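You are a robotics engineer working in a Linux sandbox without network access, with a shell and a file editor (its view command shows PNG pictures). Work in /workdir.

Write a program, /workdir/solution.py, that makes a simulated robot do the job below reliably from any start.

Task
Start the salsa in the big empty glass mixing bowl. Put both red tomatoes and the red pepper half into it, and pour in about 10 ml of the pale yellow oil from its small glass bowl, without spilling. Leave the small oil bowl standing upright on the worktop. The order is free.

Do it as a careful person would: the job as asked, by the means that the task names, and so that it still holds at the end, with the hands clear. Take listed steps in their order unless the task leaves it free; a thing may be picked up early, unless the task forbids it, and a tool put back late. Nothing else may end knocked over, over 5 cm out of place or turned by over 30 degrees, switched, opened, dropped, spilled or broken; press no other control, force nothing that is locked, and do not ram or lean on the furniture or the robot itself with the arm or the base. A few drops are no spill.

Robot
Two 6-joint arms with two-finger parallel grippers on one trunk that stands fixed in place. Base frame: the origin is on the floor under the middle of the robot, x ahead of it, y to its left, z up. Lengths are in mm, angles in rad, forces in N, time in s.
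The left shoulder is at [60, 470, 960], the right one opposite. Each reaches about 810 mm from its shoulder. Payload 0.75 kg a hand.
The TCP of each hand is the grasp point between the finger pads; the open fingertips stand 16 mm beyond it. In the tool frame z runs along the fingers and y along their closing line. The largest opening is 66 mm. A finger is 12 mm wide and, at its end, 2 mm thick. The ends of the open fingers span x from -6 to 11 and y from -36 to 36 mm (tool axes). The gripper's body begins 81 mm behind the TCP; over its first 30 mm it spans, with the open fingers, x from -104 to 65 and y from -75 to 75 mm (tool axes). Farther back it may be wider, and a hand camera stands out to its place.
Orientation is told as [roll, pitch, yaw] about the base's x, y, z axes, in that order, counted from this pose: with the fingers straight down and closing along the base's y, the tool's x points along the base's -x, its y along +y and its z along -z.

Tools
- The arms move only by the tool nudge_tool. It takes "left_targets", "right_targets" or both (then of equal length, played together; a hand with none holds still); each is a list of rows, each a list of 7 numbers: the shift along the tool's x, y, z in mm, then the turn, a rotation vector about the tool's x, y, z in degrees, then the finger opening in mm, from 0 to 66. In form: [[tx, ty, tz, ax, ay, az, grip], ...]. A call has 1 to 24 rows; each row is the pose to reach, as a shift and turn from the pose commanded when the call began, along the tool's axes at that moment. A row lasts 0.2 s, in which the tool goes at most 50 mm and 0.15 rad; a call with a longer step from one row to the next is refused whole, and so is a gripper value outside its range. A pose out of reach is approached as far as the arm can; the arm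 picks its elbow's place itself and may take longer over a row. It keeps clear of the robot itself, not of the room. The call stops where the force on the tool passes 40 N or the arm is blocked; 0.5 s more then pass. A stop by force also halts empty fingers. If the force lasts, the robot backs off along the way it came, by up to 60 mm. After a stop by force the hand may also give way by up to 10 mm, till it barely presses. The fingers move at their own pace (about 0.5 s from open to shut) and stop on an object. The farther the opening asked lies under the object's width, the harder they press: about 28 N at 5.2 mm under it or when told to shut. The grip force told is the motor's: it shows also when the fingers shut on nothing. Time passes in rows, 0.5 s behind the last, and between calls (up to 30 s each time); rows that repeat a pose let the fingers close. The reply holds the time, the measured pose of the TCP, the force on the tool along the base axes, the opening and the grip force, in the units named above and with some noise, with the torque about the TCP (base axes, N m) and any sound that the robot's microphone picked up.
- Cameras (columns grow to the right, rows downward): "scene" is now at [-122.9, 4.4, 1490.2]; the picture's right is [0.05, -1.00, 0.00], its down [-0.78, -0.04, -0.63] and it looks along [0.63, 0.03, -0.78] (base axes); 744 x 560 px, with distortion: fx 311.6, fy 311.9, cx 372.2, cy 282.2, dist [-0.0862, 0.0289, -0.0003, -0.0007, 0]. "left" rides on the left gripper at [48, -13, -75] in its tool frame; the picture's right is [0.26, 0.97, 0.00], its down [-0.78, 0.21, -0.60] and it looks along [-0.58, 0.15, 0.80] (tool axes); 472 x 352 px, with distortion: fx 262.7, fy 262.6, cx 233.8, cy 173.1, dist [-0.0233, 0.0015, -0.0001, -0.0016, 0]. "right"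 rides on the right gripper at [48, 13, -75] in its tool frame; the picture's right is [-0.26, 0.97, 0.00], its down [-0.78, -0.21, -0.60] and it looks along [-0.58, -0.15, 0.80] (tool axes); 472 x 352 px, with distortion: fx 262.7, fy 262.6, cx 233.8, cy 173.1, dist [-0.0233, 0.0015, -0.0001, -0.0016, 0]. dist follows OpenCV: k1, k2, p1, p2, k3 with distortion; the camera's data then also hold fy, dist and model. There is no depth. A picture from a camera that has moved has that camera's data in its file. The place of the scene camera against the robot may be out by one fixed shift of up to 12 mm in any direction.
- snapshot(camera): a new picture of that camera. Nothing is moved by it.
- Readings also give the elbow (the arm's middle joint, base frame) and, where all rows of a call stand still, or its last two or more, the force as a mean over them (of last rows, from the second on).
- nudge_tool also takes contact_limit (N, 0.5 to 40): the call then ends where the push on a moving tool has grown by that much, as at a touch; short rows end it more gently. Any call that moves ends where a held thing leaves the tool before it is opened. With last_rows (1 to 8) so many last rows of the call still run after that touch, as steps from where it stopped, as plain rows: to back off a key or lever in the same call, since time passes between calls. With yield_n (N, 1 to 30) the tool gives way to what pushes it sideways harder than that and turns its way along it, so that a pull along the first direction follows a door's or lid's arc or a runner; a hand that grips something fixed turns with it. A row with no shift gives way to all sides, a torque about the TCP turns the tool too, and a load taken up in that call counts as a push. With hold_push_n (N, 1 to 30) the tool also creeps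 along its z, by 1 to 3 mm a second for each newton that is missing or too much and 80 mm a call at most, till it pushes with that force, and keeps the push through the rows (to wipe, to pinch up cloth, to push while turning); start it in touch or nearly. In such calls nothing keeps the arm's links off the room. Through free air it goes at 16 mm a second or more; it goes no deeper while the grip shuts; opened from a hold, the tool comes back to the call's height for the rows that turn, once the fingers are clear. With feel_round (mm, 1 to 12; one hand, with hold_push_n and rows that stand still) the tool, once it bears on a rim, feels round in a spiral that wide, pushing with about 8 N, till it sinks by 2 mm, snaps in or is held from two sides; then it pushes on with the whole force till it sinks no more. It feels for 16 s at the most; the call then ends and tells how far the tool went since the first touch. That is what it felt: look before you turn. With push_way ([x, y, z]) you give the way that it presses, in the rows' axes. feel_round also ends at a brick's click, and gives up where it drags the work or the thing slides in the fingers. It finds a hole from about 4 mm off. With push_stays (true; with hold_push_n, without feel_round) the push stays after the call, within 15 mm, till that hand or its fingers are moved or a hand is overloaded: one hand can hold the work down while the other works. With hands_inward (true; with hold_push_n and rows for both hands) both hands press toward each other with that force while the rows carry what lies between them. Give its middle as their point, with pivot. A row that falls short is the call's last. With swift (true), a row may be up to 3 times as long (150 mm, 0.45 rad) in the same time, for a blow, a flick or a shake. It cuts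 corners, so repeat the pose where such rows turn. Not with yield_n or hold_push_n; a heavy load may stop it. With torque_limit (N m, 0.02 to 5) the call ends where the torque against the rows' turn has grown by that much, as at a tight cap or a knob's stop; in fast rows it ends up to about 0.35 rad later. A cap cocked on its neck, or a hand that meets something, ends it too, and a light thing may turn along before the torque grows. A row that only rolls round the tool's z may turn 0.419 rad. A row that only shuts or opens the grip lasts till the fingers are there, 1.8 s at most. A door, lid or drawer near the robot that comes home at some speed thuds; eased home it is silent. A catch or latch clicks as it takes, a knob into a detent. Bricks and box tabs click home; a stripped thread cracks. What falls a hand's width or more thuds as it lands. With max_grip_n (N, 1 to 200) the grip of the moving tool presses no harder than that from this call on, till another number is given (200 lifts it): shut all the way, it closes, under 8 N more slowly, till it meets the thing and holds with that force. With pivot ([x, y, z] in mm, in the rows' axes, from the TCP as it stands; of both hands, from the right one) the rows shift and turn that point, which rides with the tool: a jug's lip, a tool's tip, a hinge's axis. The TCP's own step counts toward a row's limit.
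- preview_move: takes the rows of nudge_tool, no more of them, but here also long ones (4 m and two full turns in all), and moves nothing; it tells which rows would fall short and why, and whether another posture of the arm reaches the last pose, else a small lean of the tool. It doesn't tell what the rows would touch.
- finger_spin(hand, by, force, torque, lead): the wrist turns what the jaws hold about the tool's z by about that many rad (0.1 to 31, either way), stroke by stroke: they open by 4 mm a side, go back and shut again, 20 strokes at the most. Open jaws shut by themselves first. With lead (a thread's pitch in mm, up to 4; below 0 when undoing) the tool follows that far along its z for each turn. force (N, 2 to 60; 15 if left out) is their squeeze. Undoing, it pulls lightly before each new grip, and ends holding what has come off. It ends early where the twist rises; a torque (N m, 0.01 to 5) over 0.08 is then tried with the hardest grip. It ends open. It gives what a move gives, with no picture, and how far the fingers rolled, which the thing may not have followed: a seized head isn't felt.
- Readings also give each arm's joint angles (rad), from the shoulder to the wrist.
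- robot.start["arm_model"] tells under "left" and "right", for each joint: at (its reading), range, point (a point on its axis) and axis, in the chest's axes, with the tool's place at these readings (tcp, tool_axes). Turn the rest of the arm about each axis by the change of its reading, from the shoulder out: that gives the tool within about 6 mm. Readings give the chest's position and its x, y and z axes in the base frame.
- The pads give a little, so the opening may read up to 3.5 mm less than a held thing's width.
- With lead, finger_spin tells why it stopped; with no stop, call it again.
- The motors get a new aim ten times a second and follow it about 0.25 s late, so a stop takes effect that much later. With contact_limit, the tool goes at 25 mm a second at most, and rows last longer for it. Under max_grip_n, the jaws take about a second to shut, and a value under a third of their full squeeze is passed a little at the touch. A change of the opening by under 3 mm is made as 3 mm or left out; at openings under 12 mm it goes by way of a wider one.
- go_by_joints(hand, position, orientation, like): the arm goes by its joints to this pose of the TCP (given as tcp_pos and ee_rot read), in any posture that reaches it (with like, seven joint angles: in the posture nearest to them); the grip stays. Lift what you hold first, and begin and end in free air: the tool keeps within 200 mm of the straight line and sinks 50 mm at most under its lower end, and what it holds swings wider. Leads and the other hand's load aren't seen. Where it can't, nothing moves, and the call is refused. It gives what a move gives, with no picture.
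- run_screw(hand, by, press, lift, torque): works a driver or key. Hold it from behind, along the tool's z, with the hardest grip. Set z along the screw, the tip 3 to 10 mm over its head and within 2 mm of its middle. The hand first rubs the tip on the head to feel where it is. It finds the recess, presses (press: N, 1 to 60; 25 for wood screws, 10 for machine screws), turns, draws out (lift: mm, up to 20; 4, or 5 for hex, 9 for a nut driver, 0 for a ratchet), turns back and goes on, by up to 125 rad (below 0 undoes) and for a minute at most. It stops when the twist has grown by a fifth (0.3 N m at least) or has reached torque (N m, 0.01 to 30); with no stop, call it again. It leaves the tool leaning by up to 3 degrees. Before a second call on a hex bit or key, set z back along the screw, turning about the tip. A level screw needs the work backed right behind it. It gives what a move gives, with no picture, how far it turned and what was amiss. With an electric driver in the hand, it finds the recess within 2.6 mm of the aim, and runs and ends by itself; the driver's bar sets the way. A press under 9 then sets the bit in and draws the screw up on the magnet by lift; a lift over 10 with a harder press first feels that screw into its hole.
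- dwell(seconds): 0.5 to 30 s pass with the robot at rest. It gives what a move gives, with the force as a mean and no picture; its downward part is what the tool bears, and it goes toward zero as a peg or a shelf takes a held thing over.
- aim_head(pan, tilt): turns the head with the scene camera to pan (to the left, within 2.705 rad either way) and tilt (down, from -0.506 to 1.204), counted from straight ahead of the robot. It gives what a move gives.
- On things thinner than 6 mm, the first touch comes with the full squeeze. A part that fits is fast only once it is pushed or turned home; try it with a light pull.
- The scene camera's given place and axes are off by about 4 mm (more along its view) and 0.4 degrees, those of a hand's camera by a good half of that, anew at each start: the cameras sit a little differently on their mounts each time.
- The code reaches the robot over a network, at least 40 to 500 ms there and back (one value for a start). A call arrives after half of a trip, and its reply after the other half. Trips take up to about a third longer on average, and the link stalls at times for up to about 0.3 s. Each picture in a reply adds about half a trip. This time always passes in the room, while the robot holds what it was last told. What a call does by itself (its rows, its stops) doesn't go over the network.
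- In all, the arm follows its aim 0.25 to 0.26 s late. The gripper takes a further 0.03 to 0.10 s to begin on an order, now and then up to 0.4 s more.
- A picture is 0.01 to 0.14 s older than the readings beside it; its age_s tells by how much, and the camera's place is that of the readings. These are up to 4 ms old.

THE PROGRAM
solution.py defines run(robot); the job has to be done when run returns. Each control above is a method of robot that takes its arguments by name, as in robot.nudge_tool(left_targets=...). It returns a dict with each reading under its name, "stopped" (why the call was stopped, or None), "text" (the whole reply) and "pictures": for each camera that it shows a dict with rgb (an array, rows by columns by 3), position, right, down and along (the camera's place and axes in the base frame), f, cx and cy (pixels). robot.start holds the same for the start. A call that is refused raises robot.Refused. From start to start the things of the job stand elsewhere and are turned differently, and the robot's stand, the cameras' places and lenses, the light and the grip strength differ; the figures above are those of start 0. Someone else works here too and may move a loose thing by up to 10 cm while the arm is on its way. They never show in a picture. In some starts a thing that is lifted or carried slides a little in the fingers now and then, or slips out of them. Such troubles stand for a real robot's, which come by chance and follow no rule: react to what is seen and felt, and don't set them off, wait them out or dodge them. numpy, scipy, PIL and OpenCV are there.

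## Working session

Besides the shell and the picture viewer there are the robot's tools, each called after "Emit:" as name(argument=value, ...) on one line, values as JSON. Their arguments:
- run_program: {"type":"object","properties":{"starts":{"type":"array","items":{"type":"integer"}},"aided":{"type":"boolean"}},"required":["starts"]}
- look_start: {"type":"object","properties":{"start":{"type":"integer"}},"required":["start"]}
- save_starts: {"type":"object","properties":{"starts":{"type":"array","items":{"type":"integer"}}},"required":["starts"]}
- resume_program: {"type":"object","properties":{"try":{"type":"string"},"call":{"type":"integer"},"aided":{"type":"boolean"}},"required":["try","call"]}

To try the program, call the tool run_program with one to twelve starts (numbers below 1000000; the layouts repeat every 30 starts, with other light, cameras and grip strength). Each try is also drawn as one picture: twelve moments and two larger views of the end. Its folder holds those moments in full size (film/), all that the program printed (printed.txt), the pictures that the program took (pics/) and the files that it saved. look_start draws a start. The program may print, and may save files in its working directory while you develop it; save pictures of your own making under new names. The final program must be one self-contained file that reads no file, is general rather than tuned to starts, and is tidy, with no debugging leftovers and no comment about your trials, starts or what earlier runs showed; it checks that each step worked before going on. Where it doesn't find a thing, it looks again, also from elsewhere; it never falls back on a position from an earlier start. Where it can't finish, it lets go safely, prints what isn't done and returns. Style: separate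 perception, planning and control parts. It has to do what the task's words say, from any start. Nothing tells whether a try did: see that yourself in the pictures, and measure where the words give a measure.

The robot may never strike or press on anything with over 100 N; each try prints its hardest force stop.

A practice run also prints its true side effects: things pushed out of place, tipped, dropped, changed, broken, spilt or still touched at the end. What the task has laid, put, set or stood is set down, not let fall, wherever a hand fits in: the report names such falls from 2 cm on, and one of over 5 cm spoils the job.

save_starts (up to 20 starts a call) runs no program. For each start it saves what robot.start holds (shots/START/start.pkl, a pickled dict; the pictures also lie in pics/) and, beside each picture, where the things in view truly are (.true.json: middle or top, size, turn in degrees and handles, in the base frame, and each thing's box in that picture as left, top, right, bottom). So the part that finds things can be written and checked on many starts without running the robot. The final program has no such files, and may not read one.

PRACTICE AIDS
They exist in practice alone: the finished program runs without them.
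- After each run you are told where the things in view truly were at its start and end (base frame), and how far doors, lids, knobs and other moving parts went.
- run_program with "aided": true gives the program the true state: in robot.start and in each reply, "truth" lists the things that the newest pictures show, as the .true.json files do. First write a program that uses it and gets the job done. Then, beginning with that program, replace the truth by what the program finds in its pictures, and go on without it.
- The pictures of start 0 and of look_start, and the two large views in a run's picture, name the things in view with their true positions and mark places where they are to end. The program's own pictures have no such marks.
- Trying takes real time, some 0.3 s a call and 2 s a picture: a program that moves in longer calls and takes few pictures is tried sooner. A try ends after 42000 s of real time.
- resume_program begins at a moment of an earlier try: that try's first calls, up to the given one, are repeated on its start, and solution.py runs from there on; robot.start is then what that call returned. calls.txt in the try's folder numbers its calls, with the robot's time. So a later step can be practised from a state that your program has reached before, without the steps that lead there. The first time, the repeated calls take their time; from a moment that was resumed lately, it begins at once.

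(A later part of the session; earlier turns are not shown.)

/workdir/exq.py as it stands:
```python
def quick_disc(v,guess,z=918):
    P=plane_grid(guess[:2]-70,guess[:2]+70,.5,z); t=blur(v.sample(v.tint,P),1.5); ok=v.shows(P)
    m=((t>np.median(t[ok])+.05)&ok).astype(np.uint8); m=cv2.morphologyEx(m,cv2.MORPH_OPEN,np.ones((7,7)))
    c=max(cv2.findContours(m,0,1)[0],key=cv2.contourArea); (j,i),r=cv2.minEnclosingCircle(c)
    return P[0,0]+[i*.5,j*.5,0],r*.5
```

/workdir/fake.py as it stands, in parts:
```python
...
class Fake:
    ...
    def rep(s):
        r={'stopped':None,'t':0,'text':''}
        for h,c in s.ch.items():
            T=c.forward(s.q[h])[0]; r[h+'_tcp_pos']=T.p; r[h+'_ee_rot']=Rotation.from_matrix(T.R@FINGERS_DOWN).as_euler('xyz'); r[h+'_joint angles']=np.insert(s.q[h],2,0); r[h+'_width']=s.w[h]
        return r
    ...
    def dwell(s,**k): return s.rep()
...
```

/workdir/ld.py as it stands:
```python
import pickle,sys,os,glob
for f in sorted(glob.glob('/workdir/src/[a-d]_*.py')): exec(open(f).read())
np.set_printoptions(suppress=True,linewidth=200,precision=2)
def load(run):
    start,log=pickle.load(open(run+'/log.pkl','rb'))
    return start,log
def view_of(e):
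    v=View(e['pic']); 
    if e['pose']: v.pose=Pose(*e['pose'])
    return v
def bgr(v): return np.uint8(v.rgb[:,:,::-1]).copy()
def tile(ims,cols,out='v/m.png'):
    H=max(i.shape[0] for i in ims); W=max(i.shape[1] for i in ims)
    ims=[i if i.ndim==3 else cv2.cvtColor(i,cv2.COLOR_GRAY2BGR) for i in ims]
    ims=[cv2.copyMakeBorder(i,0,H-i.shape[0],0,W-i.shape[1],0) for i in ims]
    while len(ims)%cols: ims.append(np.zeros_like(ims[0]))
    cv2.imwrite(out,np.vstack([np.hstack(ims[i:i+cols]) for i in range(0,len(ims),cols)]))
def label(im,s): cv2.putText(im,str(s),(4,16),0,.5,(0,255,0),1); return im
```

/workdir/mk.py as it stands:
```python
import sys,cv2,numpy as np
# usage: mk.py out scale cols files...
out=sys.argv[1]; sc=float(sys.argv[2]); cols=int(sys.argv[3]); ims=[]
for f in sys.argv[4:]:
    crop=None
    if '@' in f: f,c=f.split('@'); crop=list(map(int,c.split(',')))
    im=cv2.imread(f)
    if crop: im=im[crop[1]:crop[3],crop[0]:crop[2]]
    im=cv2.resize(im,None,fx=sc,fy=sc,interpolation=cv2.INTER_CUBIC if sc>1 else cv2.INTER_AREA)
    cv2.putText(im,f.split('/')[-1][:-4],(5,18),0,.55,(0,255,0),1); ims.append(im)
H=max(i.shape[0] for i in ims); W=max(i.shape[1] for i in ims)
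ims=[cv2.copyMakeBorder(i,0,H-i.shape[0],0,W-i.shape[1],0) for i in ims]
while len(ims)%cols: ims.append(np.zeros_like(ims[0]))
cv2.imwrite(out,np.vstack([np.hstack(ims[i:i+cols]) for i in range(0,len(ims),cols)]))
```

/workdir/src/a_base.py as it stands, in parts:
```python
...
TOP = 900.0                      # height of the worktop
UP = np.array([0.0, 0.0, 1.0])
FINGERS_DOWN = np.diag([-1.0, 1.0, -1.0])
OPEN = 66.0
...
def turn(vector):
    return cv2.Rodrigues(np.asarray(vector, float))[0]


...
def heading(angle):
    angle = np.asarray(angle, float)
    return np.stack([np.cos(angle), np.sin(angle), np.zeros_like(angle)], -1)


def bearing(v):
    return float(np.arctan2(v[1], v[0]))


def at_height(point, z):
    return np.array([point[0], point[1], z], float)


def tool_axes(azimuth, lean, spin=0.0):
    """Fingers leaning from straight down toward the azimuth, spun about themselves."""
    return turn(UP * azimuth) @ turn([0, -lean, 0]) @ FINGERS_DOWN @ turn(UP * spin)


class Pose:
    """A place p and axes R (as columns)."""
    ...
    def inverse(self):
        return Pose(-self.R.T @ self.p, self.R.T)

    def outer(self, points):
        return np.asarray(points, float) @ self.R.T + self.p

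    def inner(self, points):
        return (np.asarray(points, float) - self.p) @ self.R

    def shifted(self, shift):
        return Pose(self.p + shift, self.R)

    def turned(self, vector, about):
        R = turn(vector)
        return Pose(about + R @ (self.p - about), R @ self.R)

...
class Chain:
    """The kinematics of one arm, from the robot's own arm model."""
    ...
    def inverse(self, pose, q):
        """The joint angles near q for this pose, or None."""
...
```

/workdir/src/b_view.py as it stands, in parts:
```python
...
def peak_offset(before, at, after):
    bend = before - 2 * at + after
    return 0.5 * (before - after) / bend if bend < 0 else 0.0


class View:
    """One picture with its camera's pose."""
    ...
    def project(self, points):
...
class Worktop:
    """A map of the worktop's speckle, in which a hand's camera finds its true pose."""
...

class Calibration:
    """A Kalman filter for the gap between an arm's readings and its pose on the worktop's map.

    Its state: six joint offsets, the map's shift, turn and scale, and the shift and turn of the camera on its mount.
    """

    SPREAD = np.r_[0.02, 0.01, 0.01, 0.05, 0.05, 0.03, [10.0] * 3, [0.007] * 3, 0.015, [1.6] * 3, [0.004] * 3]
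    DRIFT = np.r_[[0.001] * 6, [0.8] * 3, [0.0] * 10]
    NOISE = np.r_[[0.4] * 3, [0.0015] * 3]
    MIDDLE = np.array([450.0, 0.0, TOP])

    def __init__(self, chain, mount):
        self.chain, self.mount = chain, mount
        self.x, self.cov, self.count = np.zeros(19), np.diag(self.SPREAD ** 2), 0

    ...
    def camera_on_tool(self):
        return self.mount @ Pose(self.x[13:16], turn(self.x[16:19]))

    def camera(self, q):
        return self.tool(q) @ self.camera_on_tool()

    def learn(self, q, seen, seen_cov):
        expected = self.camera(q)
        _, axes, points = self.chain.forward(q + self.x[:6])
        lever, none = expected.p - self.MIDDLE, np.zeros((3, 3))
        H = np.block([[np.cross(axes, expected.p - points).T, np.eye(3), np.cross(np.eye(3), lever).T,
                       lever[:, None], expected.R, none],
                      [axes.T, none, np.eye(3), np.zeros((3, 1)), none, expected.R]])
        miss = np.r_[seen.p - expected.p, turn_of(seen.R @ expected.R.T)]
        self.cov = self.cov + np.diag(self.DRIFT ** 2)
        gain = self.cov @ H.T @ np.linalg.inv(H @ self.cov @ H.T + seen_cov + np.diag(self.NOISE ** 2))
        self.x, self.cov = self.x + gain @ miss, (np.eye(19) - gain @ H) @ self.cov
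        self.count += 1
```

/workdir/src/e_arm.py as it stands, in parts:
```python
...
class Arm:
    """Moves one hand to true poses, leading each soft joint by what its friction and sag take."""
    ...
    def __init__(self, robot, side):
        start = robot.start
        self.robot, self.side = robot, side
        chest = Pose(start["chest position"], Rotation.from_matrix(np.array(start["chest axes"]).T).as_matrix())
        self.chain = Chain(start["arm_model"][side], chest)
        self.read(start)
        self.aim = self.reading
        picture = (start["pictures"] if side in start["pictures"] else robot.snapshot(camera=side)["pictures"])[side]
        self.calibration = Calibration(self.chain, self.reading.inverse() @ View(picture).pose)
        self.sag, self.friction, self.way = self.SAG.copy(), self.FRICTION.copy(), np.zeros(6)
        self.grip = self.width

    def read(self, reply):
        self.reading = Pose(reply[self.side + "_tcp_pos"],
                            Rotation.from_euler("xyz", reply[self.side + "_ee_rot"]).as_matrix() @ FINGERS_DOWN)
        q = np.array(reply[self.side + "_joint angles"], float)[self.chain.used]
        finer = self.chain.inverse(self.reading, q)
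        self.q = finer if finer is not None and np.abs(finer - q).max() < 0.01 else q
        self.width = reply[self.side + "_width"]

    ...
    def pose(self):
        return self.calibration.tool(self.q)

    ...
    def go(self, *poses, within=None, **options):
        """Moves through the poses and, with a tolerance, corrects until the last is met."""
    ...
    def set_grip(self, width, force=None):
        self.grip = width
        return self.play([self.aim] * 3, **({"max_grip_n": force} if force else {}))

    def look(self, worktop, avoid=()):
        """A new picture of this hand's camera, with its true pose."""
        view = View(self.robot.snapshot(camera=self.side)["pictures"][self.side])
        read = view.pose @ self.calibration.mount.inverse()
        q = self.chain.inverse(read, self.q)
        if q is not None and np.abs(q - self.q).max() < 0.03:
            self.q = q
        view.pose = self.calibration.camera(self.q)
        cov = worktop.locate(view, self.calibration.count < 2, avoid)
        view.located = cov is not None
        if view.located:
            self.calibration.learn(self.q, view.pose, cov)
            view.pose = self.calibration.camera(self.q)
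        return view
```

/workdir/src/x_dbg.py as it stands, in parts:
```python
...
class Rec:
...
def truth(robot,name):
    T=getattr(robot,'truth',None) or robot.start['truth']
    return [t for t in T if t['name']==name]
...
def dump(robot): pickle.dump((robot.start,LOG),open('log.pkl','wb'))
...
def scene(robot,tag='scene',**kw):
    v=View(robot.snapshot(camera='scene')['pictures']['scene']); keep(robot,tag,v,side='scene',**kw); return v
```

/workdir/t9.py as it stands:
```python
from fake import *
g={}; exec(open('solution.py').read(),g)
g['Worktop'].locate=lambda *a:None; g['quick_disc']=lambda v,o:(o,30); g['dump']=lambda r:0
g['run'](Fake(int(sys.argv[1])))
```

```bash
cd /workdir; python3 mk.py v/m.png 0.9 2 shots/0/pics/000_scene.png shots/8/pics/000_scene.png shots/4/pics/000_scene.png shots/13/pics/000_scene.png; python3 - <<'E'
import json
d=json.load(open('/workdir/shots/8/pics/000_scene.true.json'))
for t in d['things']: print(t)
E
ls runs; cat runs/008_start0/printed.txt | head -60
```

```text
{'name': 'tomato', 'centre': [399.0, 215.0, 923.0], 'corners': [[423.0, 224.0, 921.0], [388.0, 237.0, 921.0], [377.0, 203.0, 922.0], [408.0, 192.0, 924.0]], 'top_z': 944.0, 'box': [261, 301, 286, 325]}
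{'name': 'glass mixing bowl', 'centre': [407.0, 55.0, 949.0], 'size': [210.0, 210.0, 99.0], 'yaw': 90.0, 'tilt': 0, 'foot_top_z': [900.0, 999.0], 'box': [294, 251, 401, 340]}
{'name': 'tomato', 'centre': [461.0, 306.0, 921.0], 'corners': [[478.0, 288.0, 920.0], [477.0, 326.0, 920.0], [440.0, 320.0, 921.0], [446.0, 286.0, 920.0]], 'top_z': 944.0, 'box': [227, 281, 251, 304]}
{'name': 'red pepper half', 'centre': [418.0, -155.0, 916.0], 'size': [66.0, 63.0, 31.0], 'yaw': -61.0, 'tilt': 0, 'foot_top_z': [900.0, 931.0], 'box': [430, 294, 463, 322]}
{'name': 'oil bowl', 'centre': [413.0, -314.0, 919.0], 'size': [87.0, 87.0, 38.0], 'yaw': 74.0, 'tilt': 0, 'foot_top_z': [900.0, 938.0], 'box': [503, 290, 545, 325]}
{'name': 'speckled worktop', 'top': [690.0, 0.0, 900.0], 'size': [2120.0, 840.0], 'yaw': -90.0, 'box': [-3, 170, 746, 387]}
{'name': 'teaspoon', 'centre': [410.0, 700.0, 907.0], 'size': [140.0, 29.0, 14.0], 'yaw': -82.0, 'tilt': 0, 'foot_top_z': [900.0, 914.0], 'handles': [[407.0, 719.0, 907.0]], 'box': [35, 304, 96, 318]}
{'name': 'pastry brush', 'centre': [490.0, 720.0, 906.0], 'size': [206.0, 36.0, 11.0], 'yaw': -75.0, 'tilt': 0, 'foot_top_z': [900.0, 911.0], 'handles': [[480.0, 757.0, 905.0]], 'box': [30, 274, 124, 299]}
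{'name': 'kitchen scale', 'centre': [490.0, -720.0, 909.0], 'size': [170.0, 220.0, 18.0], 'yaw': -86.0, 'tilt': 0, 'foot_top_z': [900.0, 918.0], 'box': [622, 256, 740, 325]}
{'name': 'kitchen scale tare button', 'centre': [408.0, -781.0, 919.0], 'handles': [[408.0, -781.0, 921.0]], 'moves': 'slides', 'axis': [0.0, 0.0, -1.0], 'now': -0.0, 'shut_open': [0.0, 2.0], 'box': [719, 308, 729, 315]}
003_start4
004_start1
004_start4
005_start12
006_start0
007_start0
008_start0
009_start8
[3] look  right True upd [ 3.18  3.   -1.29] [2.09 1.18 0.69] cpu 1.04
[4] look  left True upd [ 9.93  6.29 -2.76] [-1.03 -0.78 -2.14] cpu 0.86
[6] go right [ 492. -301. 1069.] calls 2 err [ 1.4  -2.45  0.14] [-0.07  0.17 -0.27] w 66.0 
[7] look before right True upd [-4.87 -2.7  -1.41] [-0.24  0.22  0.21] cpu 0.78
disc [ 488.65 -298.79  918.  ] 32.523990631103516
[10] go right [ 465.37 -307.9   988.  ] calls 3 err [-0.56 -0.31  0.67] [-0.21  0.03  0.19] w 66.0 
[11] look before right True upd [-0.03 -0.47 -1.09] [0.13 0.02 0.06] cpu 0.28
disc [ 488.09 -299.19  918.  ] 32.65396499633789
[13] go right [ 478.78 -302.84  973.  ] calls 2 err [ 1.17 -0.01 -0.74] [0.13 0.04 0.32] w 66.0 
[14] look before right True upd [-1.09  0.77 -0.43] [-0.07 -0.02 -0.04] cpu 0.26
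disc [ 488.3  -299.43  918.  ] 32.45254898071289
[16] go right [ 434.82 -303.34  981.54] calls 1 err [-0.04 -0.93  1.46] [-0.25 -0.2  -0.16] w 21.8 
[17] look pre right True upd [-0.73  0.09 -0.75] [-0.1  -0.17 -0.07] cpu 0.35
[19] go right [ 445.92 -302.53  937.94] calls 2 err [-0.66  0.01 -1.19] [0.01 0.07 0.1 ] w 21.8 
[20] look at right True upd [-0.08 -0.71 -0.43] [-0.09  0.06  0.  ] cpu 0.23
width 3.2
[22] look closed right True upd [-0.93 -1.09  0.48] [-0.12  0.01  0.  ] cpu 0.20
[{'name': 'oil bowl', 'centre': [491.0, -307.0, 920.0], 'size': [87.0, 87.0, 38.0], 'yaw': -27.0, 'tilt': 4, 'foot_top_z': [898.0, 943.0]}]
  [23] STOP stopped in row 7 (right hand): the held thing left the tool; the commanded pose is now the measured one
[23] go right [ 446.38 -302.64  967.23] calls 1 err [ 0.69 -0.78  0.08] [-0.1   0.3   0.19] w 0.0 stopped in row 7 (right hand): the held thing left the tool; the commanded pose is now the measured one
[24] look lift right True upd [-0.36 -0.91 -0.34] [0.   0.02 0.01] cpu 0.31
[{'name': 'oil bowl', 'centre': [497.0, -306.0, 919.0], 'size': [87.0, 87.0, 38.0], 'yaw': -24.0, 'tilt': 0, 'foot_top_z': [900.0, 938.0]}]
[25] go right [ 446.38 -302.64 1057.23] calls 1 err [-0.6  -1.15  2.23] [-0.39 -0.21  0.25] w 0.0 
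[26] look lift2 right True upd [ 0.09 -0.75 -0.33] [0.02 0.07 0.03] cpu 0.42
[{'name': 'oil bowl', 'centre': [497.0, -306.0, 919.0], 'size': [87.0, 87.0, 38.0], 'yaw': -24.0, 'tilt': 0, 'foot_top_z': [900.0, 938.0]}]
[28] go right [ 317.91   10.63 1059.23] calls 2 err [ 2.46  1.61 -3.38] [-0.61 -0.7  -0.44] w 0.0 
[29] look tilt0 right False upd [-0.18 -1.03 -0.56] [-0.05  0.02 -0.01] cpu 0.26
[30] go right [ 329.8    26.58 1058.09] calls 1 err [-2.81  0.11  0.02] [-0.42 -0.12 -0.1 ] w 0.0 
[31] look tilt9 right False upd [-0.33 -0.78  0.  ] [-0.03  0.04  0.  ] cpu 0.30
[34] go right [ 331.08   25.22 1041.77] calls 3 err [-1.36  0.44  0.12] [0.05 0.03 0.07] w 0.0 
[35] look tilt right False upd [-0.32 -0.86 -0.13] [-0.04  0.02  0.01] cpu 0.18
[{'name': 'oil bowl', 'centre': [497.0, -306.0, 919.0], 'size': [87.0, 87.0, 38.0], 'yaw': -24.0, 'tilt': 0, 'foot_top_z': [900.0, 938.0]}]
[36] go left [ 279.7   171.61 1115.  ] calls 1 err [ 1.26 -1.32  0.3 ] [ 0.56 -0.19  0.15] w 66.0 
[37] look side left True upd [-1.52 -1.88  0.9 ] [-0.4   0.18  0.02] cpu 0.76
[38] go left [ 321.21  115.24 1030.  ] calls 1 err [-6.51 10.8  18.58] [4.63 4.1  0.41] w 66.0 
[39] look side left True upd [ 5.6  -5.16 -1.24] [-0.17 -0.48  0.09] cpu 0.24
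[41] go right [ 332.19   24.06 1036.48] calls 2 err [ 0.63 -1.06  0.47] [ 0.04 -0.12  0.07] w 0.0 
[42] look tilt22 right False upd [-0.81 -0.92 -0.29] [-0.03  0.02 -0.04] cpu 0.19
[43] look side22 left True upd [ 2.65 -1.04 -1.37] [ 0.17 -0.27  0.05] cpu 0.31
[{'name': 'oil bowl', 'centre': [497.0, -306.0, 919.0], 'size': [87.0, 87.0, 38.0], 'yaw': -24.0, 'tilt': 0, 'foot_top_z': [900.0, 938.0]}]
[45] look tiltw22 right False upd [-0.5  -0.09  0.3 ] [ 0.01 -0.    0.03] cpu 0.18
[48] go right [ 333.31   22.87 1040.28] calls 3 err [-0.36  0.3   0.24] [ 0.26  0.1  -0.12] w 0.0 
[49] look tilt26 right False upd [-0.42 -0.72 -0.22] [-0.06  0.06  0.07] cpu 0.18
[50] look side26 left True upd [ 0.11 -0.12 -2.41] [ 0.14 -0.01  0.01] cpu 0.26
[{'name': 'oil bowl', 'centre': [497.0, -306.0, 919.0], 'size': [87.0, 87.0, 38.0], 'yaw': -24.0, 'tilt': 0, 'foot_top_z': [900.0, 938.0]}]
[52] look tiltw26 right False upd [-0.4   0.41 -0.7 ] [-0.08  0.08 -0.01] cpu 0.16
[53] go right [ 334.27   21.85 1043.05] calls 1 err [ 0.1   1.02 -0.76] [-0.14  0.01 -0.13] w 0.0 
[54] look tilt29 right False upd [-0.82 -0.78 -0.28] [-0.    0.02  0.02] cpu 0.17
[55] look side29 left True upd [-0.71  0.42 -0.93] [ 0.12 -0.02 -0.08] cpu 0.27
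[{'name': 'oil bowl', 'centre': [497.0, -306.0, 919.0], 'size': [87.0, 87.0, 38.0], 'yaw': -24.0, 'tilt': 0, 'foot_top_z': [900.0, 938.0]}]
[57] look tiltw29 right False upd [ 0.2  -0.21  1.2 ] [ 0.12 -0.07 -0.04] cpu 0.20
[58] go right [ 335.33   20.74 1045.74] calls 1 err [0.04 1.   0.55] [ 0.2  -0.09 -0.02] w 0.0 
[59] look tilt32 right False upd [-0.54 -0.77  0.15] [-0.07  0.03  0.07] cpu 0.15
[60] look side32 left True upd [-0.35  0.16 -0.55] [ 0.07 -0.01 -0.04] cpu 0.21
[{'name': 'oil bowl', 'centre': [497.0, -306.0, 919.0], 'size': [87.0, 87.0, 38.0], 'yaw': -24.0, 'tilt': 0, 'foot_top_z': [900.0, 938.0]}]
[62] look tiltw32 right False upd [-0.  -0.4  0.2] [ 0.02  0.01 -0.04] cpu 0.14
[63] go right [ 336.48   19.52 1048.35] calls 1 err [ 0.76 -0.21  0.69] [ 0.12  0.04 -0.02] w 0.0 
[64] look tilt35 right False upd [-0.94 -0.9  -0.09] [-0.05  0.01  0.06] cpu 0.20
[65] look side35 left True upd [-0.13  0.11 -0.53] [ 0.03 -0.01 -0.04] cpu 0.24
[{'name': 'oil bowl', 'centre': [497.0, -306.0, 919.0], 'size': [87.0, 87.0, 38.0], 'yaw': -24.0, 'tilt': 0, 'foot_top_z': [900.0, 938.0]}]
```

View /workdir/v/m.png

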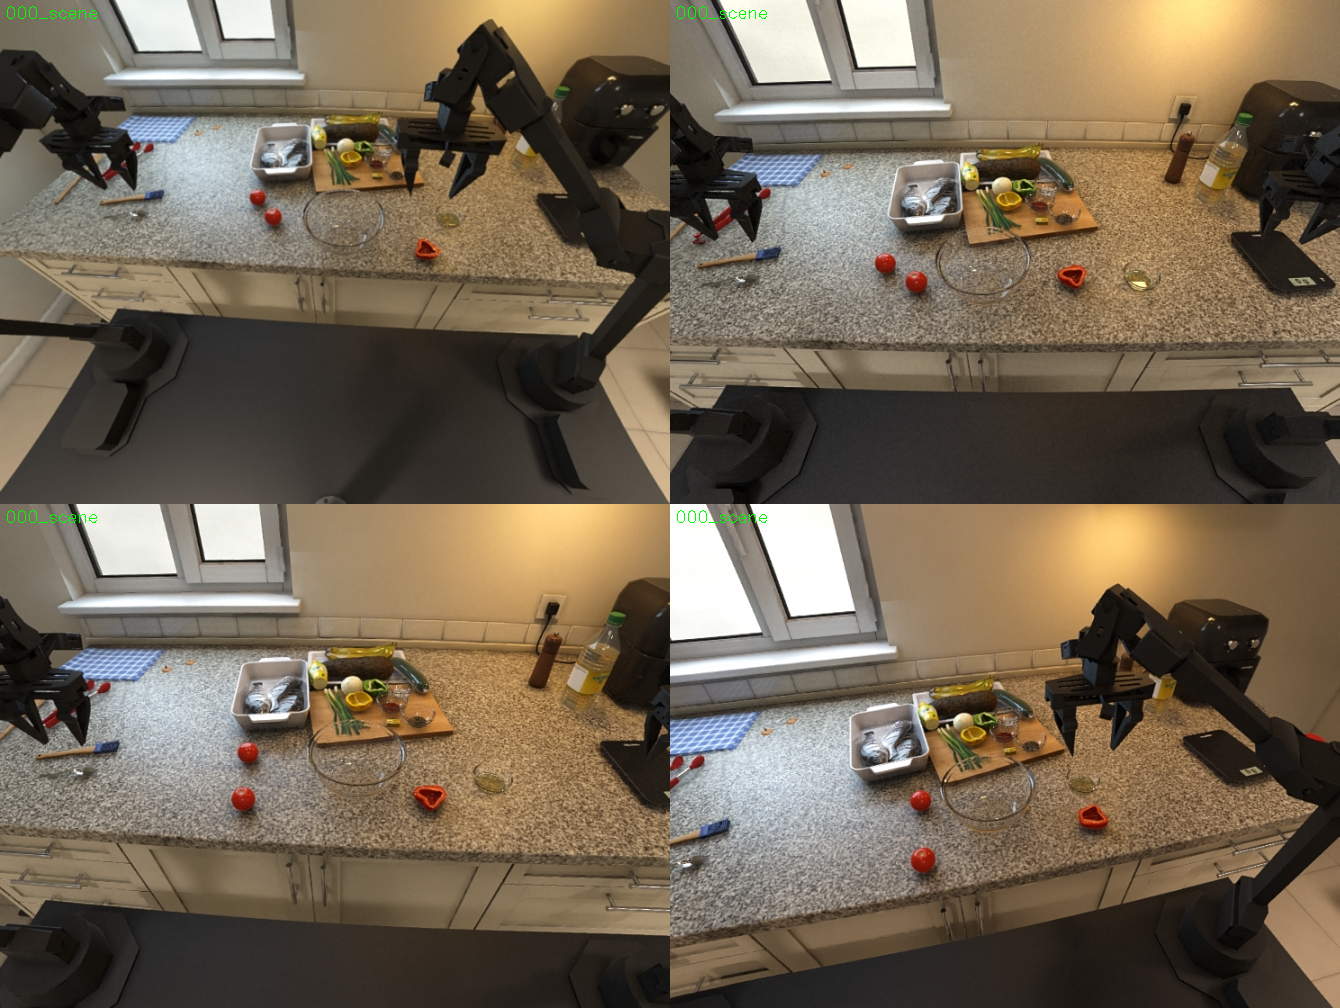

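```bash
cd /workdir; python3 - <<'E'
s=open('src/b_view.py').read()
s=s.replace('''class Calibration:
''','''def fingertips(view, camera_on_tool, mirror):
    """Pairs of an open fingertip's place on the tool and the pixel at which the picture shows it."""
    outlines = np.array([[(14.9, -42, -10.5), (8.2, -33.2, 16), (-0.7, -33.2, 16), (-12.6, -37, -6)],
                         [(14.5, 42, -8.9), (8.7, 33.4, 16), (-1.1, 33, 16), (-11.8, 37, -24.1)]]) * [1, mirror, 1]
    half, search = 28, 16
    dark = np.clip((np.log(0.5 * np.percentile(view.rgb.mean(2), 85) + 8) - view.grey) / 0.5 + 0.5, 0, 1)
    pairs = []
    for outline in outlines:
        tip = outline[1:3].mean(0)
        pixels = view.project(view.pose.outer(camera_on_tool.inner(np.vstack([outline, tip]))))
        u, v = np.round(pixels[4]).astype(int)
        shape = np.zeros((8 * (2 * half + 1),) * 2, np.float32)
        cv2.fillPoly(shape, [np.round((pixels[:4] - (u, v) + half + 0.5) * 8 - 0.5).astype(np.int32)], 1.0)
        shape = cv2.resize(shape, None, fx=1 / 8, fy=1 / 8, interpolation=cv2.INTER_AREA)
        window = cv2.getRectSubPix(dark.astype(np.float32), (2 * (half + search) + 1,) * 2, (float(u), float(v)))
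        fit = cv2.matchTemplate(window, shape, cv2.TM_CCOEFF_NORMED)
        a, b = np.unravel_index(fit.argmax(), fit.shape)
        if fit[a, b] > 0.85 and 0 < min(a, b) and max(a, b) < 2 * search:
            shift = [b + peak_offset(*fit[a, b - 1:b + 2]) - search, a + peak_offset(*fit[a - 1:a + 2, b]) - search]
            pairs.append((tip, pixels[4] + shift))
    return pairs


class Calibration:
''')
s=s.replace('''        self.cov = self.cov + np.diag(self.DRIFT ** 2)
        gain = self.cov @ H.T @ np.linalg.inv(H @ self.cov @ H.T + seen_cov + np.diag(self.NOISE ** 2))
        self.x, self.cov = self.x + gain @ miss, (np.eye(19) - gain @ H) @ self.cov
        self.count += 1''','''        self.cov = self.cov + np.diag(self.DRIFT ** 2)
        self.update(H, miss, seen_cov + np.diag(self.NOISE ** 2))
        self.count += 1

    def learn_fingertip(self, view, tip, pixel):
        def shown(x):
            return view.project(view.pose.outer((self.mount @ Pose(x[:3], turn(x[3:]))).inner(tip)))

        H = np.zeros((2, 19))
        H[:, 13:] = np.column_stack([(shown(self.x[13:] + step) - shown(self.x[13:])) / 1e-4 for step in 1e-4 * np.eye(6)])
        self.update(H, pixel - shown(self.x[13:]), np.eye(2) * 1.2 ** 2)

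    def update(self, H, miss, noise):
        gain = self.cov @ H.T @ np.linalg.inv(H @ self.cov @ H.T + noise)
        self.x, self.cov = self.x + gain @ miss, (np.eye(19) - gain @ H) @ self.cov''')
open('src/b_view.py','w').write(s)
s=open('src/e_arm.py').read()
s=s.replace('''        view.pose = self.calibration.camera(self.q)
        cov = worktop''','''        if self.width > OPEN - 1 and self.fingertips_seen < 6:
            for tip, pixel in fingertips(view, self.calibration.camera_on_tool(), self.mirror):
                self.calibration.learn_fingertip(view, tip, pixel)
                self.fingertips_seen += 1
        view.pose = self.calibration.camera(self.q)
        cov = worktop''')
s=s.replace('''        self.grip = self.width
''','''        self.grip, self.fingertips_seen = self.width, 0
''')
s=s.replace('''        self.robot, self.side = robot, side
''','''        self.robot, self.side, self.mirror = robot, side, 1 if side == "right" else -1
''')
open('src/e_arm.py','w').write(s)
E
cat > t12.py <<'E'
from ld import *
for s in range(30):
    st=pickle.load(open(f'shots/{s}/start.pkl','rb')); out=''
    for h,m in (('right',1),('left',-1)):
        t=Pose(st[h+'_tcp_pos'],Rotation.from_euler('xyz',st[h+'_ee_rot']).as_matrix()@FINGERS_DOWN); v=View(st['pictures'][h])
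        ch=Chain(st['arm_model'][h],Pose([0,0,960],np.eye(3)))
        c=Calibration(ch,t.inverse()@v.pose)
        pr=fingertips(v,c.camera_on_tool(),m)
        for tip,px in pr: c.learn_fingertip(v,tip,px)
        res=[px-v.project(v.pose.outer(c.camera_on_tool().inner(tip))) for tip,px in pr]
        out+=f' {h} n={len(pr)} {c.x[13:16]} {np.degrees(c.x[16:])} res {np.round(np.ravel(res),1)}'
    print(s,out)
E
python3 t12.py
```

```text
0  right n=2 [ 1.11 -0.83  3.5 ] [0.01 0.06 0.  ] res [-1.2  0.3  0.9 -0.1] left n=2 [-1.96 -0.28  3.48] [-0.01 -0.09 -0.02] res [ 1.2  0.4 -0.8 -0.2]
1  right n=2 [2.27 1.23 4.82] [-0.07  0.12 -0.  ] res [-1.5  0.3  1.  -0.3] left n=1 [ 0.75 -1.5  -0.13] [0.05 0.02 0.02] res [-0.2  0.3]
2  right n=2 [0.49 2.19 0.21] [-0.08  0.01  0.02] res [ 0.1 -0.1 -0.1 -0.3] left n=2 [-1.12 -1.81  0.13] [ 0.05 -0.06  0.08] res [ 0.5 -0.6 -0.2  0.9]
3  right n=2 [ 1.1  -1.11 -3.35] [ 0.06  0.03 -0.  ] res [ 0.9 -0.  -1.3  0.4] left n=2 [-1.18  0.75 -2.77] [-0.01 -0.04  0.01] res [-0.8 -0.5  1.1  0.4]
4  right n=2 [ 0.01  2.53 -0.04] [-0.09 -0.01  0.03] res [ 0.3 -0.  -0.2 -0.5] left n=2 [-0.74  0.61  1.48] [-0.03 -0.04  0.01] res [ 0.5 -0.  -0.3 -0.1]
5  right n=2 [ 1.08  0.42 -0.76] [-0.01  0.03  0.03] res [ 0.2  0.1 -0.4 -0.2] left n=2 [-1.23 -1.31 -1.33] [ 0.05 -0.05  0.02] res [-0.2 -0.2  0.5  0.5]
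6  right n=2 [-2.12  2.13  0.99] [-0.09 -0.08 -0.05] res [-0.1 -0.4  0.4 -0. ] left n=1 [-0.43  1.14  0.15] [-0.04 -0.01 -0.02] res [ 0.1 -0.2]
7  right n=1 [ 2.54 -1.34 -1.21] [0.06 0.1  0.01] res [-0.6  0.3] left n=2 [ 1.47  1.81 -0.29] [-0.06  0.07 -0.  ] res [-0.4 -0.2  0.1 -0.2]
8  right n=2 [-1.99  1.11  2.32] [-0.05 -0.08  0.03] res [-0.4  0.5  0.6 -0.6] left n=2 [ 1.06  0.47 -1.93] [-0.01  0.05  0.  ] res [-0.9 -0.2  0.5  0.1]
9  right n=2 [ 0.68  0.97 -0.84] [-0.03  0.02 -0.  ] res [ 0.2 -0.3 -0.4  0. ] left n=2 [-0.78 -2.28 -3.79] [ 0.09 -0.04  0.11] res [-0.9 -0.8  1.1  1.5]
10  right n=2 [-1.08 -1.29  1.57] [ 0.04 -0.04  0.  ] res [-0.5  0.3  0.6 -0. ] left n=2 [ 0.69  0.96 -2.88] [-0.02  0.03  0.04] res [-1.1 -0.7  0.9  0.5]
11  right n=2 [ 0.34  2.53 -0.48] [-0.09  0.01 -0.  ] res [ 0.3 -0.4 -0.3 -0.2] left n=2 [-2.22 -2.5  -2.93] [ 0.1  -0.09  0.06] res [-0.4 -0.4  1.   1.2]
12  right n=2 [ 0.04 -1.55  0.21] [ 0.05  0.01 -0.04] res [-0.3 -0.2  0.2  0.5] left n=2 [-0.01 -2.28 -3.85] [ 0.09 -0.01  0.13] res [-1.  -0.9  1.   1.7]
13  right n=2 [-0.6  -1.36  0.73] [ 0.04 -0.01 -0.03] res [-0.3 -0.1  0.4  0.3] left n=1 [1.32 1.86 0.92] [-0.07  0.06 -0.01] res [-0.2 -0.3]
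14  right n=2 [0.86 0.28 0.22] [-0.01  0.04 -0.01] res [-0.2 -0.1 -0.   0.1] left n=2 [0.86 0.13 1.82] [-0.01  0.03  0.  ] res [ 0.5  0.1 -0.6 -0.1]
15  right n=1 [-0.72  1.54  0.62] [-0.06 -0.03  0.01] res [ 0.1 -0.3] left n=2 [2.95 0.19 2.08] [-0.02  0.12 -0.02] res [ 0.4  0.5 -0.7 -0.4]
16  right n=2 [-0.84 -2.48 -3.38] [ 0.1  -0.02 -0.11] res [ 1.1 -0.6 -0.8  1.4] left n=2 [-0.71 -1.61 -2.26] [ 0.06 -0.03  0.06] res [-0.5 -0.4  0.7  0.9]
17  right n=1 [ 2.37  0.88 -0.55] [-0.02  0.09  0.03] res [-0.5 -0.2] left n=1 [1.09 1.16 0.65] [-0.05  0.04 -0.  ] res [-0.2 -0.2]
18  right n=2 [ 1.06  1.52 -1.  ] [-0.05  0.03  0.02] res [ 0.3 -0.2 -0.6 -0.2] left n=1 [-2.23  4.43  1.09] [-0.17 -0.1   0.04] res [ 0.4 -0.9]
19  right n=2 [ 1.01 -0.62 -4.44] [ 0.04  0.03 -0.02] res [ 1.4 -0.3 -1.7  0.6] left n=2 [-2.2  -0.91 -1.28] [ 0.04 -0.09  0.01] res [-0.  -0.1  0.6  0.4]
20  right n=2 [0.64 0.65 0.48] [-0.03  0.03 -0.01] res [-0.2 -0.2  0.1  0. ] left n=1 [ 1.01  1.04 -0.2 ] [-0.04  0.04  0.02] res [-0.2 -0.2]
21  right n=2 [-0.59 -0.75 -1.51] [ 0.04 -0.03  0.  ] res [ 0.6  0.1 -0.4  0.1] left n=2 [ 0.24 -0.61 -1.03] [ 0.02 -0.    0.07] res [-0.2 -0.6  0.1  0.7]
22  right n=2 [ 0.39 -2.16 -0.92] [ 0.08  0.03 -0.06] res [ 0.  -0.3 -0.1  0.8] left n=2 [-0.67 -0.28 -0.97] [ 0.02 -0.02 -0.01] res [-0.2  0.   0.4  0.1]
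23  right n=2 [0.26 0.05 0.1 ] [-0.    0.01 -0.  ] res [-0.1 -0.1  0.   0. ] left n=2 [-1.64  0.73 -3.58] [-0.01 -0.06  0.04] res [-0.9 -0.9  1.5  0.7]
24  right n=2 [-1.78 -0.01  1.22] [-0.01 -0.07  0.  ] res [-0.2  0.2  0.5 -0.2] left n=2 [-1.12 -0.46 -0.62] [ 0.02 -0.05  0.02] res [ 0.  -0.3  0.2  0.3]
25  right n=2 [-1.14  0.84 -1.71] [-0.02 -0.06  0.02] res [ 0.9 -0.  -0.5 -0.1] left n=2 [ 0.75  1.42 -0.63] [-0.04  0.06 -0.11] res [-0.7  0.8  0.4 -1.1]
26  right n=2 [-0.51 -2.99 -0.24] [ 0.11 -0.02  0.02] res [0.  0.6 0.1 0.1] left n=1 [0.15 1.94 0.14] [-0.07  0.    0.02] res [-0.  -0.4]
27  right n=2 [-1.27 -2.42  4.66] [ 0.07 -0.03  0.05] res [-1.5  0.9  1.2 -0.4] left n=2 [-0.04  3.17  2.37] [-0.13 -0.   -0.02] res [ 0.5  0.2 -0.4 -0.6]
28  right n=2 [-1.44  2.22  1.37] [-0.09 -0.05 -0.03] res [-0.2 -0.2  0.4 -0.2] left n=2 [-0.99 -0.63 -2.68] [ 0.04 -0.03  0.  ] res [-0.7 -0.1  1.   0.3]
29  right n=1 [ 0.39 -0.01 -0.13] [0.   0.01 0.  ] res [-0.1  0. ] left n=2 [-0.45 -1.02 -3.9 ] [ 0.05 -0.02  0.07] res [-1.1 -0.7  1.3  1. ]
```

```bash
cd /workdir; sed -i 's/0.015, \[1.6\] \* 3, \[0.004\] \* 3\]/0.015, 1.6, 1.6, 3.0, [0.004] * 3]/' src/b_view.py
cat > ex6.py <<'E'
def run(robot):
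    robot=Rec(robot)
    L,R=Arm(robot,'left'),Arm(robot,'right')
    robot.aim_head(pan=0.,tilt=0.75)
    W=Worktop(scene(robot))
    look(R,W); look(L,W)
    oil=np.array(truth(robot,'oil bowl')[0]['centre']); big=np.array(truth(robot,'glass mixing bowl')[0]['centre'])
    oil_t=oil.copy()
    az=bearing(oil-R.chain.shoulder)
    def survey(oil,tag):
        for d,h,spin in [(0,150,0),(-25,70,0),(-10,55,-.5)]:
            go(R,Pose(oil+heading(az)*d+[0,0,h],tool_axes(az,0,spin))); v=look(R,W,tag)
            oil,r=quick_disc(v,oil); print('disc',oil,r)
        return oil
    oil=survey(oil,'before')
    big=big+at_height(oil-oil_t,0)
    alpha=.3
    u=heading(az+np.pi-.3)
    z=-np.cos(alpha)*UP-np.sin(alpha)*u; y=np.cos(alpha)*u-np.sin(alpha)*UP
    Rg=np.column_stack([np.cross(y,z),y,z])
    G=Pose(at_height(oil,938)+40.5*u+z*16-Rg@[3.8,0,16],Rg)
    R.set_grip(22)
    go(R,G.shifted(-z*40),within=2); look(R,W,'pre')
    go(R,G,within=1.2,step=8); look(R,W,'at'); print(truth(robot,'oil bowl'))
    R.set_grip(0); print('width',R.width); look(R,W,'closed'); print(truth(robot,'oil bowl'))
    G=R.pose; hold=G.inverse()@Pose(at_height(oil,TOP),np.column_stack([heading(bearing(u)+np.pi/2+.4),heading(bearing(u)+np.pi+.4),UP]))
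    if go(R,G.shifted([0,0,30]),step=8): return dump(robot)
    look(R,W,'lift'); print(truth(robot,'oil bowl'))
    go(R,G.shifted([0,0,120]),step=15); look(R,W,'lift2'); print(truth(robot,'oil bowl'))
    azb=bearing(big-R.chain.shoulder)
    lip=at_height(big,1015)
    def pour(th):
        B=Pose([0,0,0],np.column_stack([heading(azb-np.pi/2-.2),heading(azb-.2),UP])); B=B.shifted(lip-B.outer([43,0,38]))
        return B.turned(B.R[:,1]*th,lip)@hold.inverse()
    go(R,pour(0).shifted([0,0,45]-heading(azb)*20),step=15,swing=.04); look(R,W,'tilt0',avoid=[(big,110)]); go(R,pour(.15).shifted([0,0,35]),step=10,swing=.03); look(R,W,'tilt9',avoid=[(big,110)]); go(R,pour(.3).shifted([0,0,10]),step=10,swing=.03,within=2); look(R,W,'tilt',avoid=[(big,110)]); print(truth(robot,'oil bowl'))
    # left camera from the side
    azl=bearing(lip-L.chain.shoulder)
    go(L,Pose(lip-heading(azl)*220+[0,0,100],tool_axes(azl,.5,0)));look(L,W,'side')
    go(L,Pose(lip-heading(azl)*165+[0,0,45],tool_axes(azl,1.1,0)));look(L,W,'side')
    for d in [22,26,29,32,35,38,41]:
        go(R,pour(np.radians(d)),step=5,swing=.015); look(R,W,'tilt%d'%d,avoid=[(big,110)]); look(L,W,'side%d'%d); print(truth(robot,'oil bowl'))
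        robot.dwell(seconds=2); look(R,W,'tiltw%d'%d,avoid=[(big,110)])
    go(R,pour(.3).shifted([0,0,10]),step=5,swing=.03,within=1.5); look(R,W,'back',avoid=[(big,110)]);look(L,W,'side')
    go(R,pour(0).shifted([0,0,45]-heading(azb)*20),G.shifted([0,0,120]),step=15,swing=.04); look(R,W,'lift2')
    go(R,G.shifted([0,0,15]),step=15,within=2); go(R,G,step=4,within=1); look(R,W,'down')
    R.set_grip(22); go(R,G.shifted(-z*45),step=10); R.set_grip(66)
    survey(oil,'after')
    go(L,Pose(lip-heading(azl)*200+[0,0,100],tool_axes(azl,.5,0)))
    go(L,Pose(at_height(big,1090)-heading(azl)*90,tool_axes(azl,.2,0)));look(L,W,'puddle'); scene(robot)
    dump(robot)
E
cat src/a_base.py src/b_view.py src/e_arm.py src/x_dbg.py exq.py ex6.py > solution.py; sed -i "s/r\[h+'_width'\]=s.w\[h\]/r[h+'_width']=s.w[h]; r[h+'_finger_force']=0/" fake.py; python3 t9.py 8 | tail -30
```

```text
[8] look before right False upd [-0.   -0.04  0.03] [-0.03  0.01 -0.04] cpu 0.02
disc [ 413. -314.  919.] 30
  [9] TEXT 
[9] go right [ 403.85 -318.04  974.  ] calls 1 err [ 0.8   1.38 -1.23] [0.05 0.16 0.14] w 65.9 
[10] look before right False upd [0.05 0.01 0.02] [-0.04 -0.01 -0.03] cpu 0.01
disc [ 413. -314.  919.] 30
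  [11] TEXT 
  [12] TEXT 
[12] go right [ 360.59 -316.3   976.21] calls 1 err [-0.94 -0.67  1.06] [-0.   -0.21  0.09] w 22.0 
[13] look pre right False upd [0.03 0.04 0.03] [-0.01 -0.03 -0.03] cpu 0.01
  [14] TEXT 
  [15] TEXT 
  [16] TEXT 
  [17] TEXT 
  [18] TEXT 
[18] go right [ 372.33 -314.93  938.  ] calls 5 err [-1.25 -0.59 -3.13] [-0.29  0.45  0.06] w 22.0 
[19] look at right False upd [0.03 0.04 0.03] [-0.01 -0.03 -0.03] cpu 0.01
[{'name': 'oil bowl', 'centre': [413.0, -314.0, 919.0], 'size': [87.0, 87.0, 38.0], 'yaw': 74.0, 'tilt': 0, 'foot_top_z': [900.0, 938.0], 'box': [503, 290, 545, 325]}]
  [20] TEXT 
width 0.0
[21] look closed right False upd [0.03 0.04 0.03] [-0.01 -0.03 -0.03] cpu 0.01
[{'name': 'oil bowl', 'centre': [413.0, -314.0, 919.0], 'size': [87.0, 87.0, 38.0], 'yaw': 74.0, 'tilt': 0, 'foot_top_z': [900.0, 938.0], 'box': [503, 290, 545, 325]}]
  [22] TEXT 
[22] go right [ 371.18 -315.5   964.9 ] calls 1 err [-0.53  0.11  2.79] [ 0.12 -0.04 -0.05] w 0.0 
[23] look lift right False upd [0.03 0.04 0.03] [-0.01 -0.03 -0.03] cpu 0.01
[{'name': 'oil bowl', 'centre': [413.0, -314.0, 919.0], 'size': [87.0, 87.0, 38.0], 'yaw': 74.0, 'tilt': 0, 'foot_top_z': [900.0, 938.0], 'box': [503, 290, 545, 325]}]
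  [24] TEXT 
[24] go right [ 371.18 -315.5  1054.9 ] calls 1 err [-0.32  0.16  1.25] [ 0.12 -0.11  0.03] w 0.0 
[25] look lift2 right False upd [0.03 0.04 0.03] [-0.01 -0.03 -0.03] cpu 0.01
[{'name': 'oil bowl', 'centre': [413.0, -314.0, 919.0], 'size': [87.0, 87.0, 38.0], 'yaw': 74.0, 'tilt': 0, 'foot_top_z': [900.0, 938.0], 'box': [503, 290, 545, 325]}]Traceback (most recent call last):
  File "/workdir/t9.py", line 4, in <module>
    g['run'](Fake(int(sys.argv[1])))
    ~~~~~~~~^^^^^^^^^^^^^^^^^^^^^^^^
  File "<string>", line 549, in run
  File "<string>", line 500, in go
  File "<string>", line 439, in go
  File "<string>", line 417, in follow
  File "<string>", line 409, in track
Trouble: the right arm cannot reach along its way
```

```bash
cd /workdir; for s in 0 1 2 3 4 5; do echo == $s; python3 t9.py $s 2>&1 | grep -v TEXT | tail -2 | cut -c1-150; done
```

```text
== 0
[104] go left [ 348.37   81.27 1090.  ] calls 1 err [0.23 0.1  0.46] [-0.11  0.07  0.11] w 66.0 
[105] look puddle left False upd [-0.    0.09  0.06] [-0.05 -0.01 -0.02] cpu 0.01
== 1
[97] go left [ 330.86   16.27 1090.  ] calls 1 err [0.31 0.33 0.34] [-0.05 -0.   -0.03] w 66.1 
[98] look puddle left False upd [-0.08  0.11  0.07] [-0.05  0.04 -0.02] cpu 0.01
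== 2
[104] go left [ 323.71   54.95 1090.  ] calls 1 err [0.33 0.16 0.53] [-0.07  0.03  0.05] w 66.1 
[105] look puddle left False upd [-0.09 -0.1  -0.09] [ 0.02 -0.01  0.  ] cpu 0.01
== 3
  File "<string>", line 409, in track
Trouble: the right arm cannot reach along its way
== 4
  File "<string>", line 409, in track
Trouble: the right arm cannot reach along its way
== 5
[103] go left [ 363.47   71.6  1090.  ] calls 1 err [0.51 0.41 0.59] [-0.03 -0.02  0.03] w 66.0 
[104] look puddle left False upd [0.28 0.15 0.05] [0.01 0.05 0.02] cpu 0.02
```

Emit:
run_program(starts=[0], aided=true)

```text
start 0: the program ran to its end; ended at 135 s after 94 calls; force stops 0; side effects: none; picture: runs/010_start0/film.png
truly, at the start (base frame, mm): tomato middle [459.0, 216.0, 923.0]; glass mixing bowl middle [402.0, 9.0, 949.0], turned -164.0 degrees; tomato middle [545.0, 285.0, 921.0]; red pepper half middle [361.0, -213.0, 916.0], turned -127.0 degrees; oil bowl middle [492.0, -301.0, 919.0], turned -16.0 degrees; speckled worktop top [740.0, 0.0, 900.0], turned -90.0 degrees; teaspoon middle [460.0, 700.0, 907.0], turned -82.0 degrees; pastry brush middle [540.0, 720.0, 906.0], turned -75.0 degrees
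truly, at the end (base frame, mm): tomato middle [459.0, 216.0, 923.0]; glass mixing bowl middle [402.0, 9.0, 949.0], turned -164.0 degrees; tomato middle [545.0, 285.0, 921.0]; red pepper half middle [361.0, -213.0, 916.0], turned -127.0 degrees; oil bowl middle [492.0, -304.0, 919.0], turned -18.0 degrees; speckled worktop top [740.0, 0.0, 900.0], turned -90.0 degrees; pepper bowl middle [687.0, -158.0, 937.0], turned -90.0 degrees; stock cube middle [679.0, -95.0, 923.0], turned -90.0 degrees; paprika bowl middle [746.0, -93.0, 937.0], turned -90.0 degrees; chopping board middle [748.0, -50.0, 909.0], turned -78.0 degrees; salt bowl middle [827.0, -123.0, 937.0], turned -90.0 degrees; yellow pepper half middle [757.0, -1.0, 933.0], turned -162.0 degrees; kitchen scale middle [540.0, -720.0, 909.0], turned -86.0 degrees; spring onion middle [731.0, 67.0, 923.0], turned -162.0 degrees; spring onion middle [747.0, 30.0, 922.0], turned -152.0 degrees; green pepper half middle [817.0, -45.0, 936.0], turned -148.0 degrees
truly, parts that move: top pan unit pan drawer slides from 0 (shut) to 475 (open) mm: 0 at the start, 0 to 0 on the way, 0 at the end
 0.   -0.03 -0.04] cpu 0.29
[{'name': 'oil bowl', 'centre': [366.0, 41.0, 1028.0], 'size': [87.0, 87.0, 38.0], 'yaw': 6.0, 'tilt': 39, 'foot_top_z': [974.0, 1081.0]}]
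[64] look tiltw38 right False upd [ 0.29 -0.2  -0.81] [-0.11  0.1  -0.03] cpu 0.15
[65] go right [ 340.39   20.07 1054.  ] calls 1 err [ 0.21 -0.45 -2.6 ] [-0.26  0.29  0.12] w 3.5 
[66] look tilt41 right False upd [-0.45 -0.49  0.32] [-0.03  0.03  0.02] cpu 0.17
[67] look side41 left True upd [ 0.26  0.13 -0.47] [-0.02 -0.02 -0.02] cpu 0.36
[{'name': 'oil bowl', 'centre': [366.0, 40.0, 1025.0], 'size': [87.0, 87.0, 38.0], 'yaw': 7.0, 'tilt': 42, 'foot_top_z': [969.0, 1080.0]}]
[69] look tiltw41 right False upd [-0.1 -0.5  0.2] [ 0.02  0.01 -0.04] cpu 0.15
[71] go right [ 332.3    28.62 1041.83] calls 2 err [-1.2   0.5  -0.68] [-0.17  0.16  0.09] w 3.5 
[72] look back right False upd [-0.51 -1.15 -0.06] [-0.02  0.06  0.02] cpu 0.21
[73] look side left True upd [ 0.09  0.07 -0.32] [ 0.05 -0.01 -0.05] cpu 0.25
[75] go right [ 448.49 -299.73 1056.8 ] calls 2 err [-0.84 -0.42  3.5 ] [ 0.81 -0.29  0.27] w 3.5 
[76] look lift2 right True upd [-0.49 -1.54  0.53] [-0.05 -0.01  0.06] cpu 0.48
[77] go right [ 448.49 -299.73  951.8 ] calls 1 err [-0.18  0.59  1.08] [0.46 0.24 0.13] w 3.5 
[80] go right [ 448.49 -299.73  936.8 ] calls 3 err [-0.56 -0.01  0.68] [ 0.07 -0.19  0.19] w 3.5 
[81] look down right True upd [ 0.28 -1.52 -0.14] [-0.06  0.11 -0.03] cpu 0.22
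[83] go right [ 435.23 -300.7   979.79] calls 1 err [ 0.72 -1.13 -0.2 ] [0.12 0.46 0.06] w 22.5 
[85] go right [ 488.45 -299.3  1068.  ] calls 1 err [ 1.27 -0.19 -5.97] [-0.35  0.35 -0.31] w 66.0 
[86] look after right True upd [-0.83 -0.39  0.33] [ 0.04  0.02 -0.09] cpu 0.47
disc [ 488.05 -301.22  918.  ] 29.72268295288086
[87] go right [ 464.77 -310.33  988.  ] calls 1 err [-0.66  0.98  2.6 ] [ 0.2   0.03 -0.47] w 66.0 
[88] look after right True upd [ 0.12 -1.14  0.19] [0.04 0.08 0.07] cpu 0.31
disc [ 486.49 -302.07  918.  ] 29.78676986694336
[89] go right [ 477.17 -305.71  973.  ] calls 1 err [ 2.58 -0.16  0.69] [ 0.18 -0.43 -0.13] w 66.0 
[90] look after right True upd [-0.17 -0.   -0.49] [-0.08  0.08 -0.02] cpu 0.39
disc [ 487.36 -302.78  918.  ] 29.502079010009766
[91] go left [ 279.79  171.7  1115.  ] calls 1 err [-1.49  0.33 -3.15] [ 0.09  0.18 -0.59] w 66.0 
[92] go left [ 345.05   83.15 1090.  ] calls 1 err [-1.38 -0.87  0.57] [ 0.28  0.39 -0.4 ] w 66.0 
[93] look puddle left True upd [-3.8   4.88  0.92] [-0.2   0.15 -0.01] cpu 0.44
```

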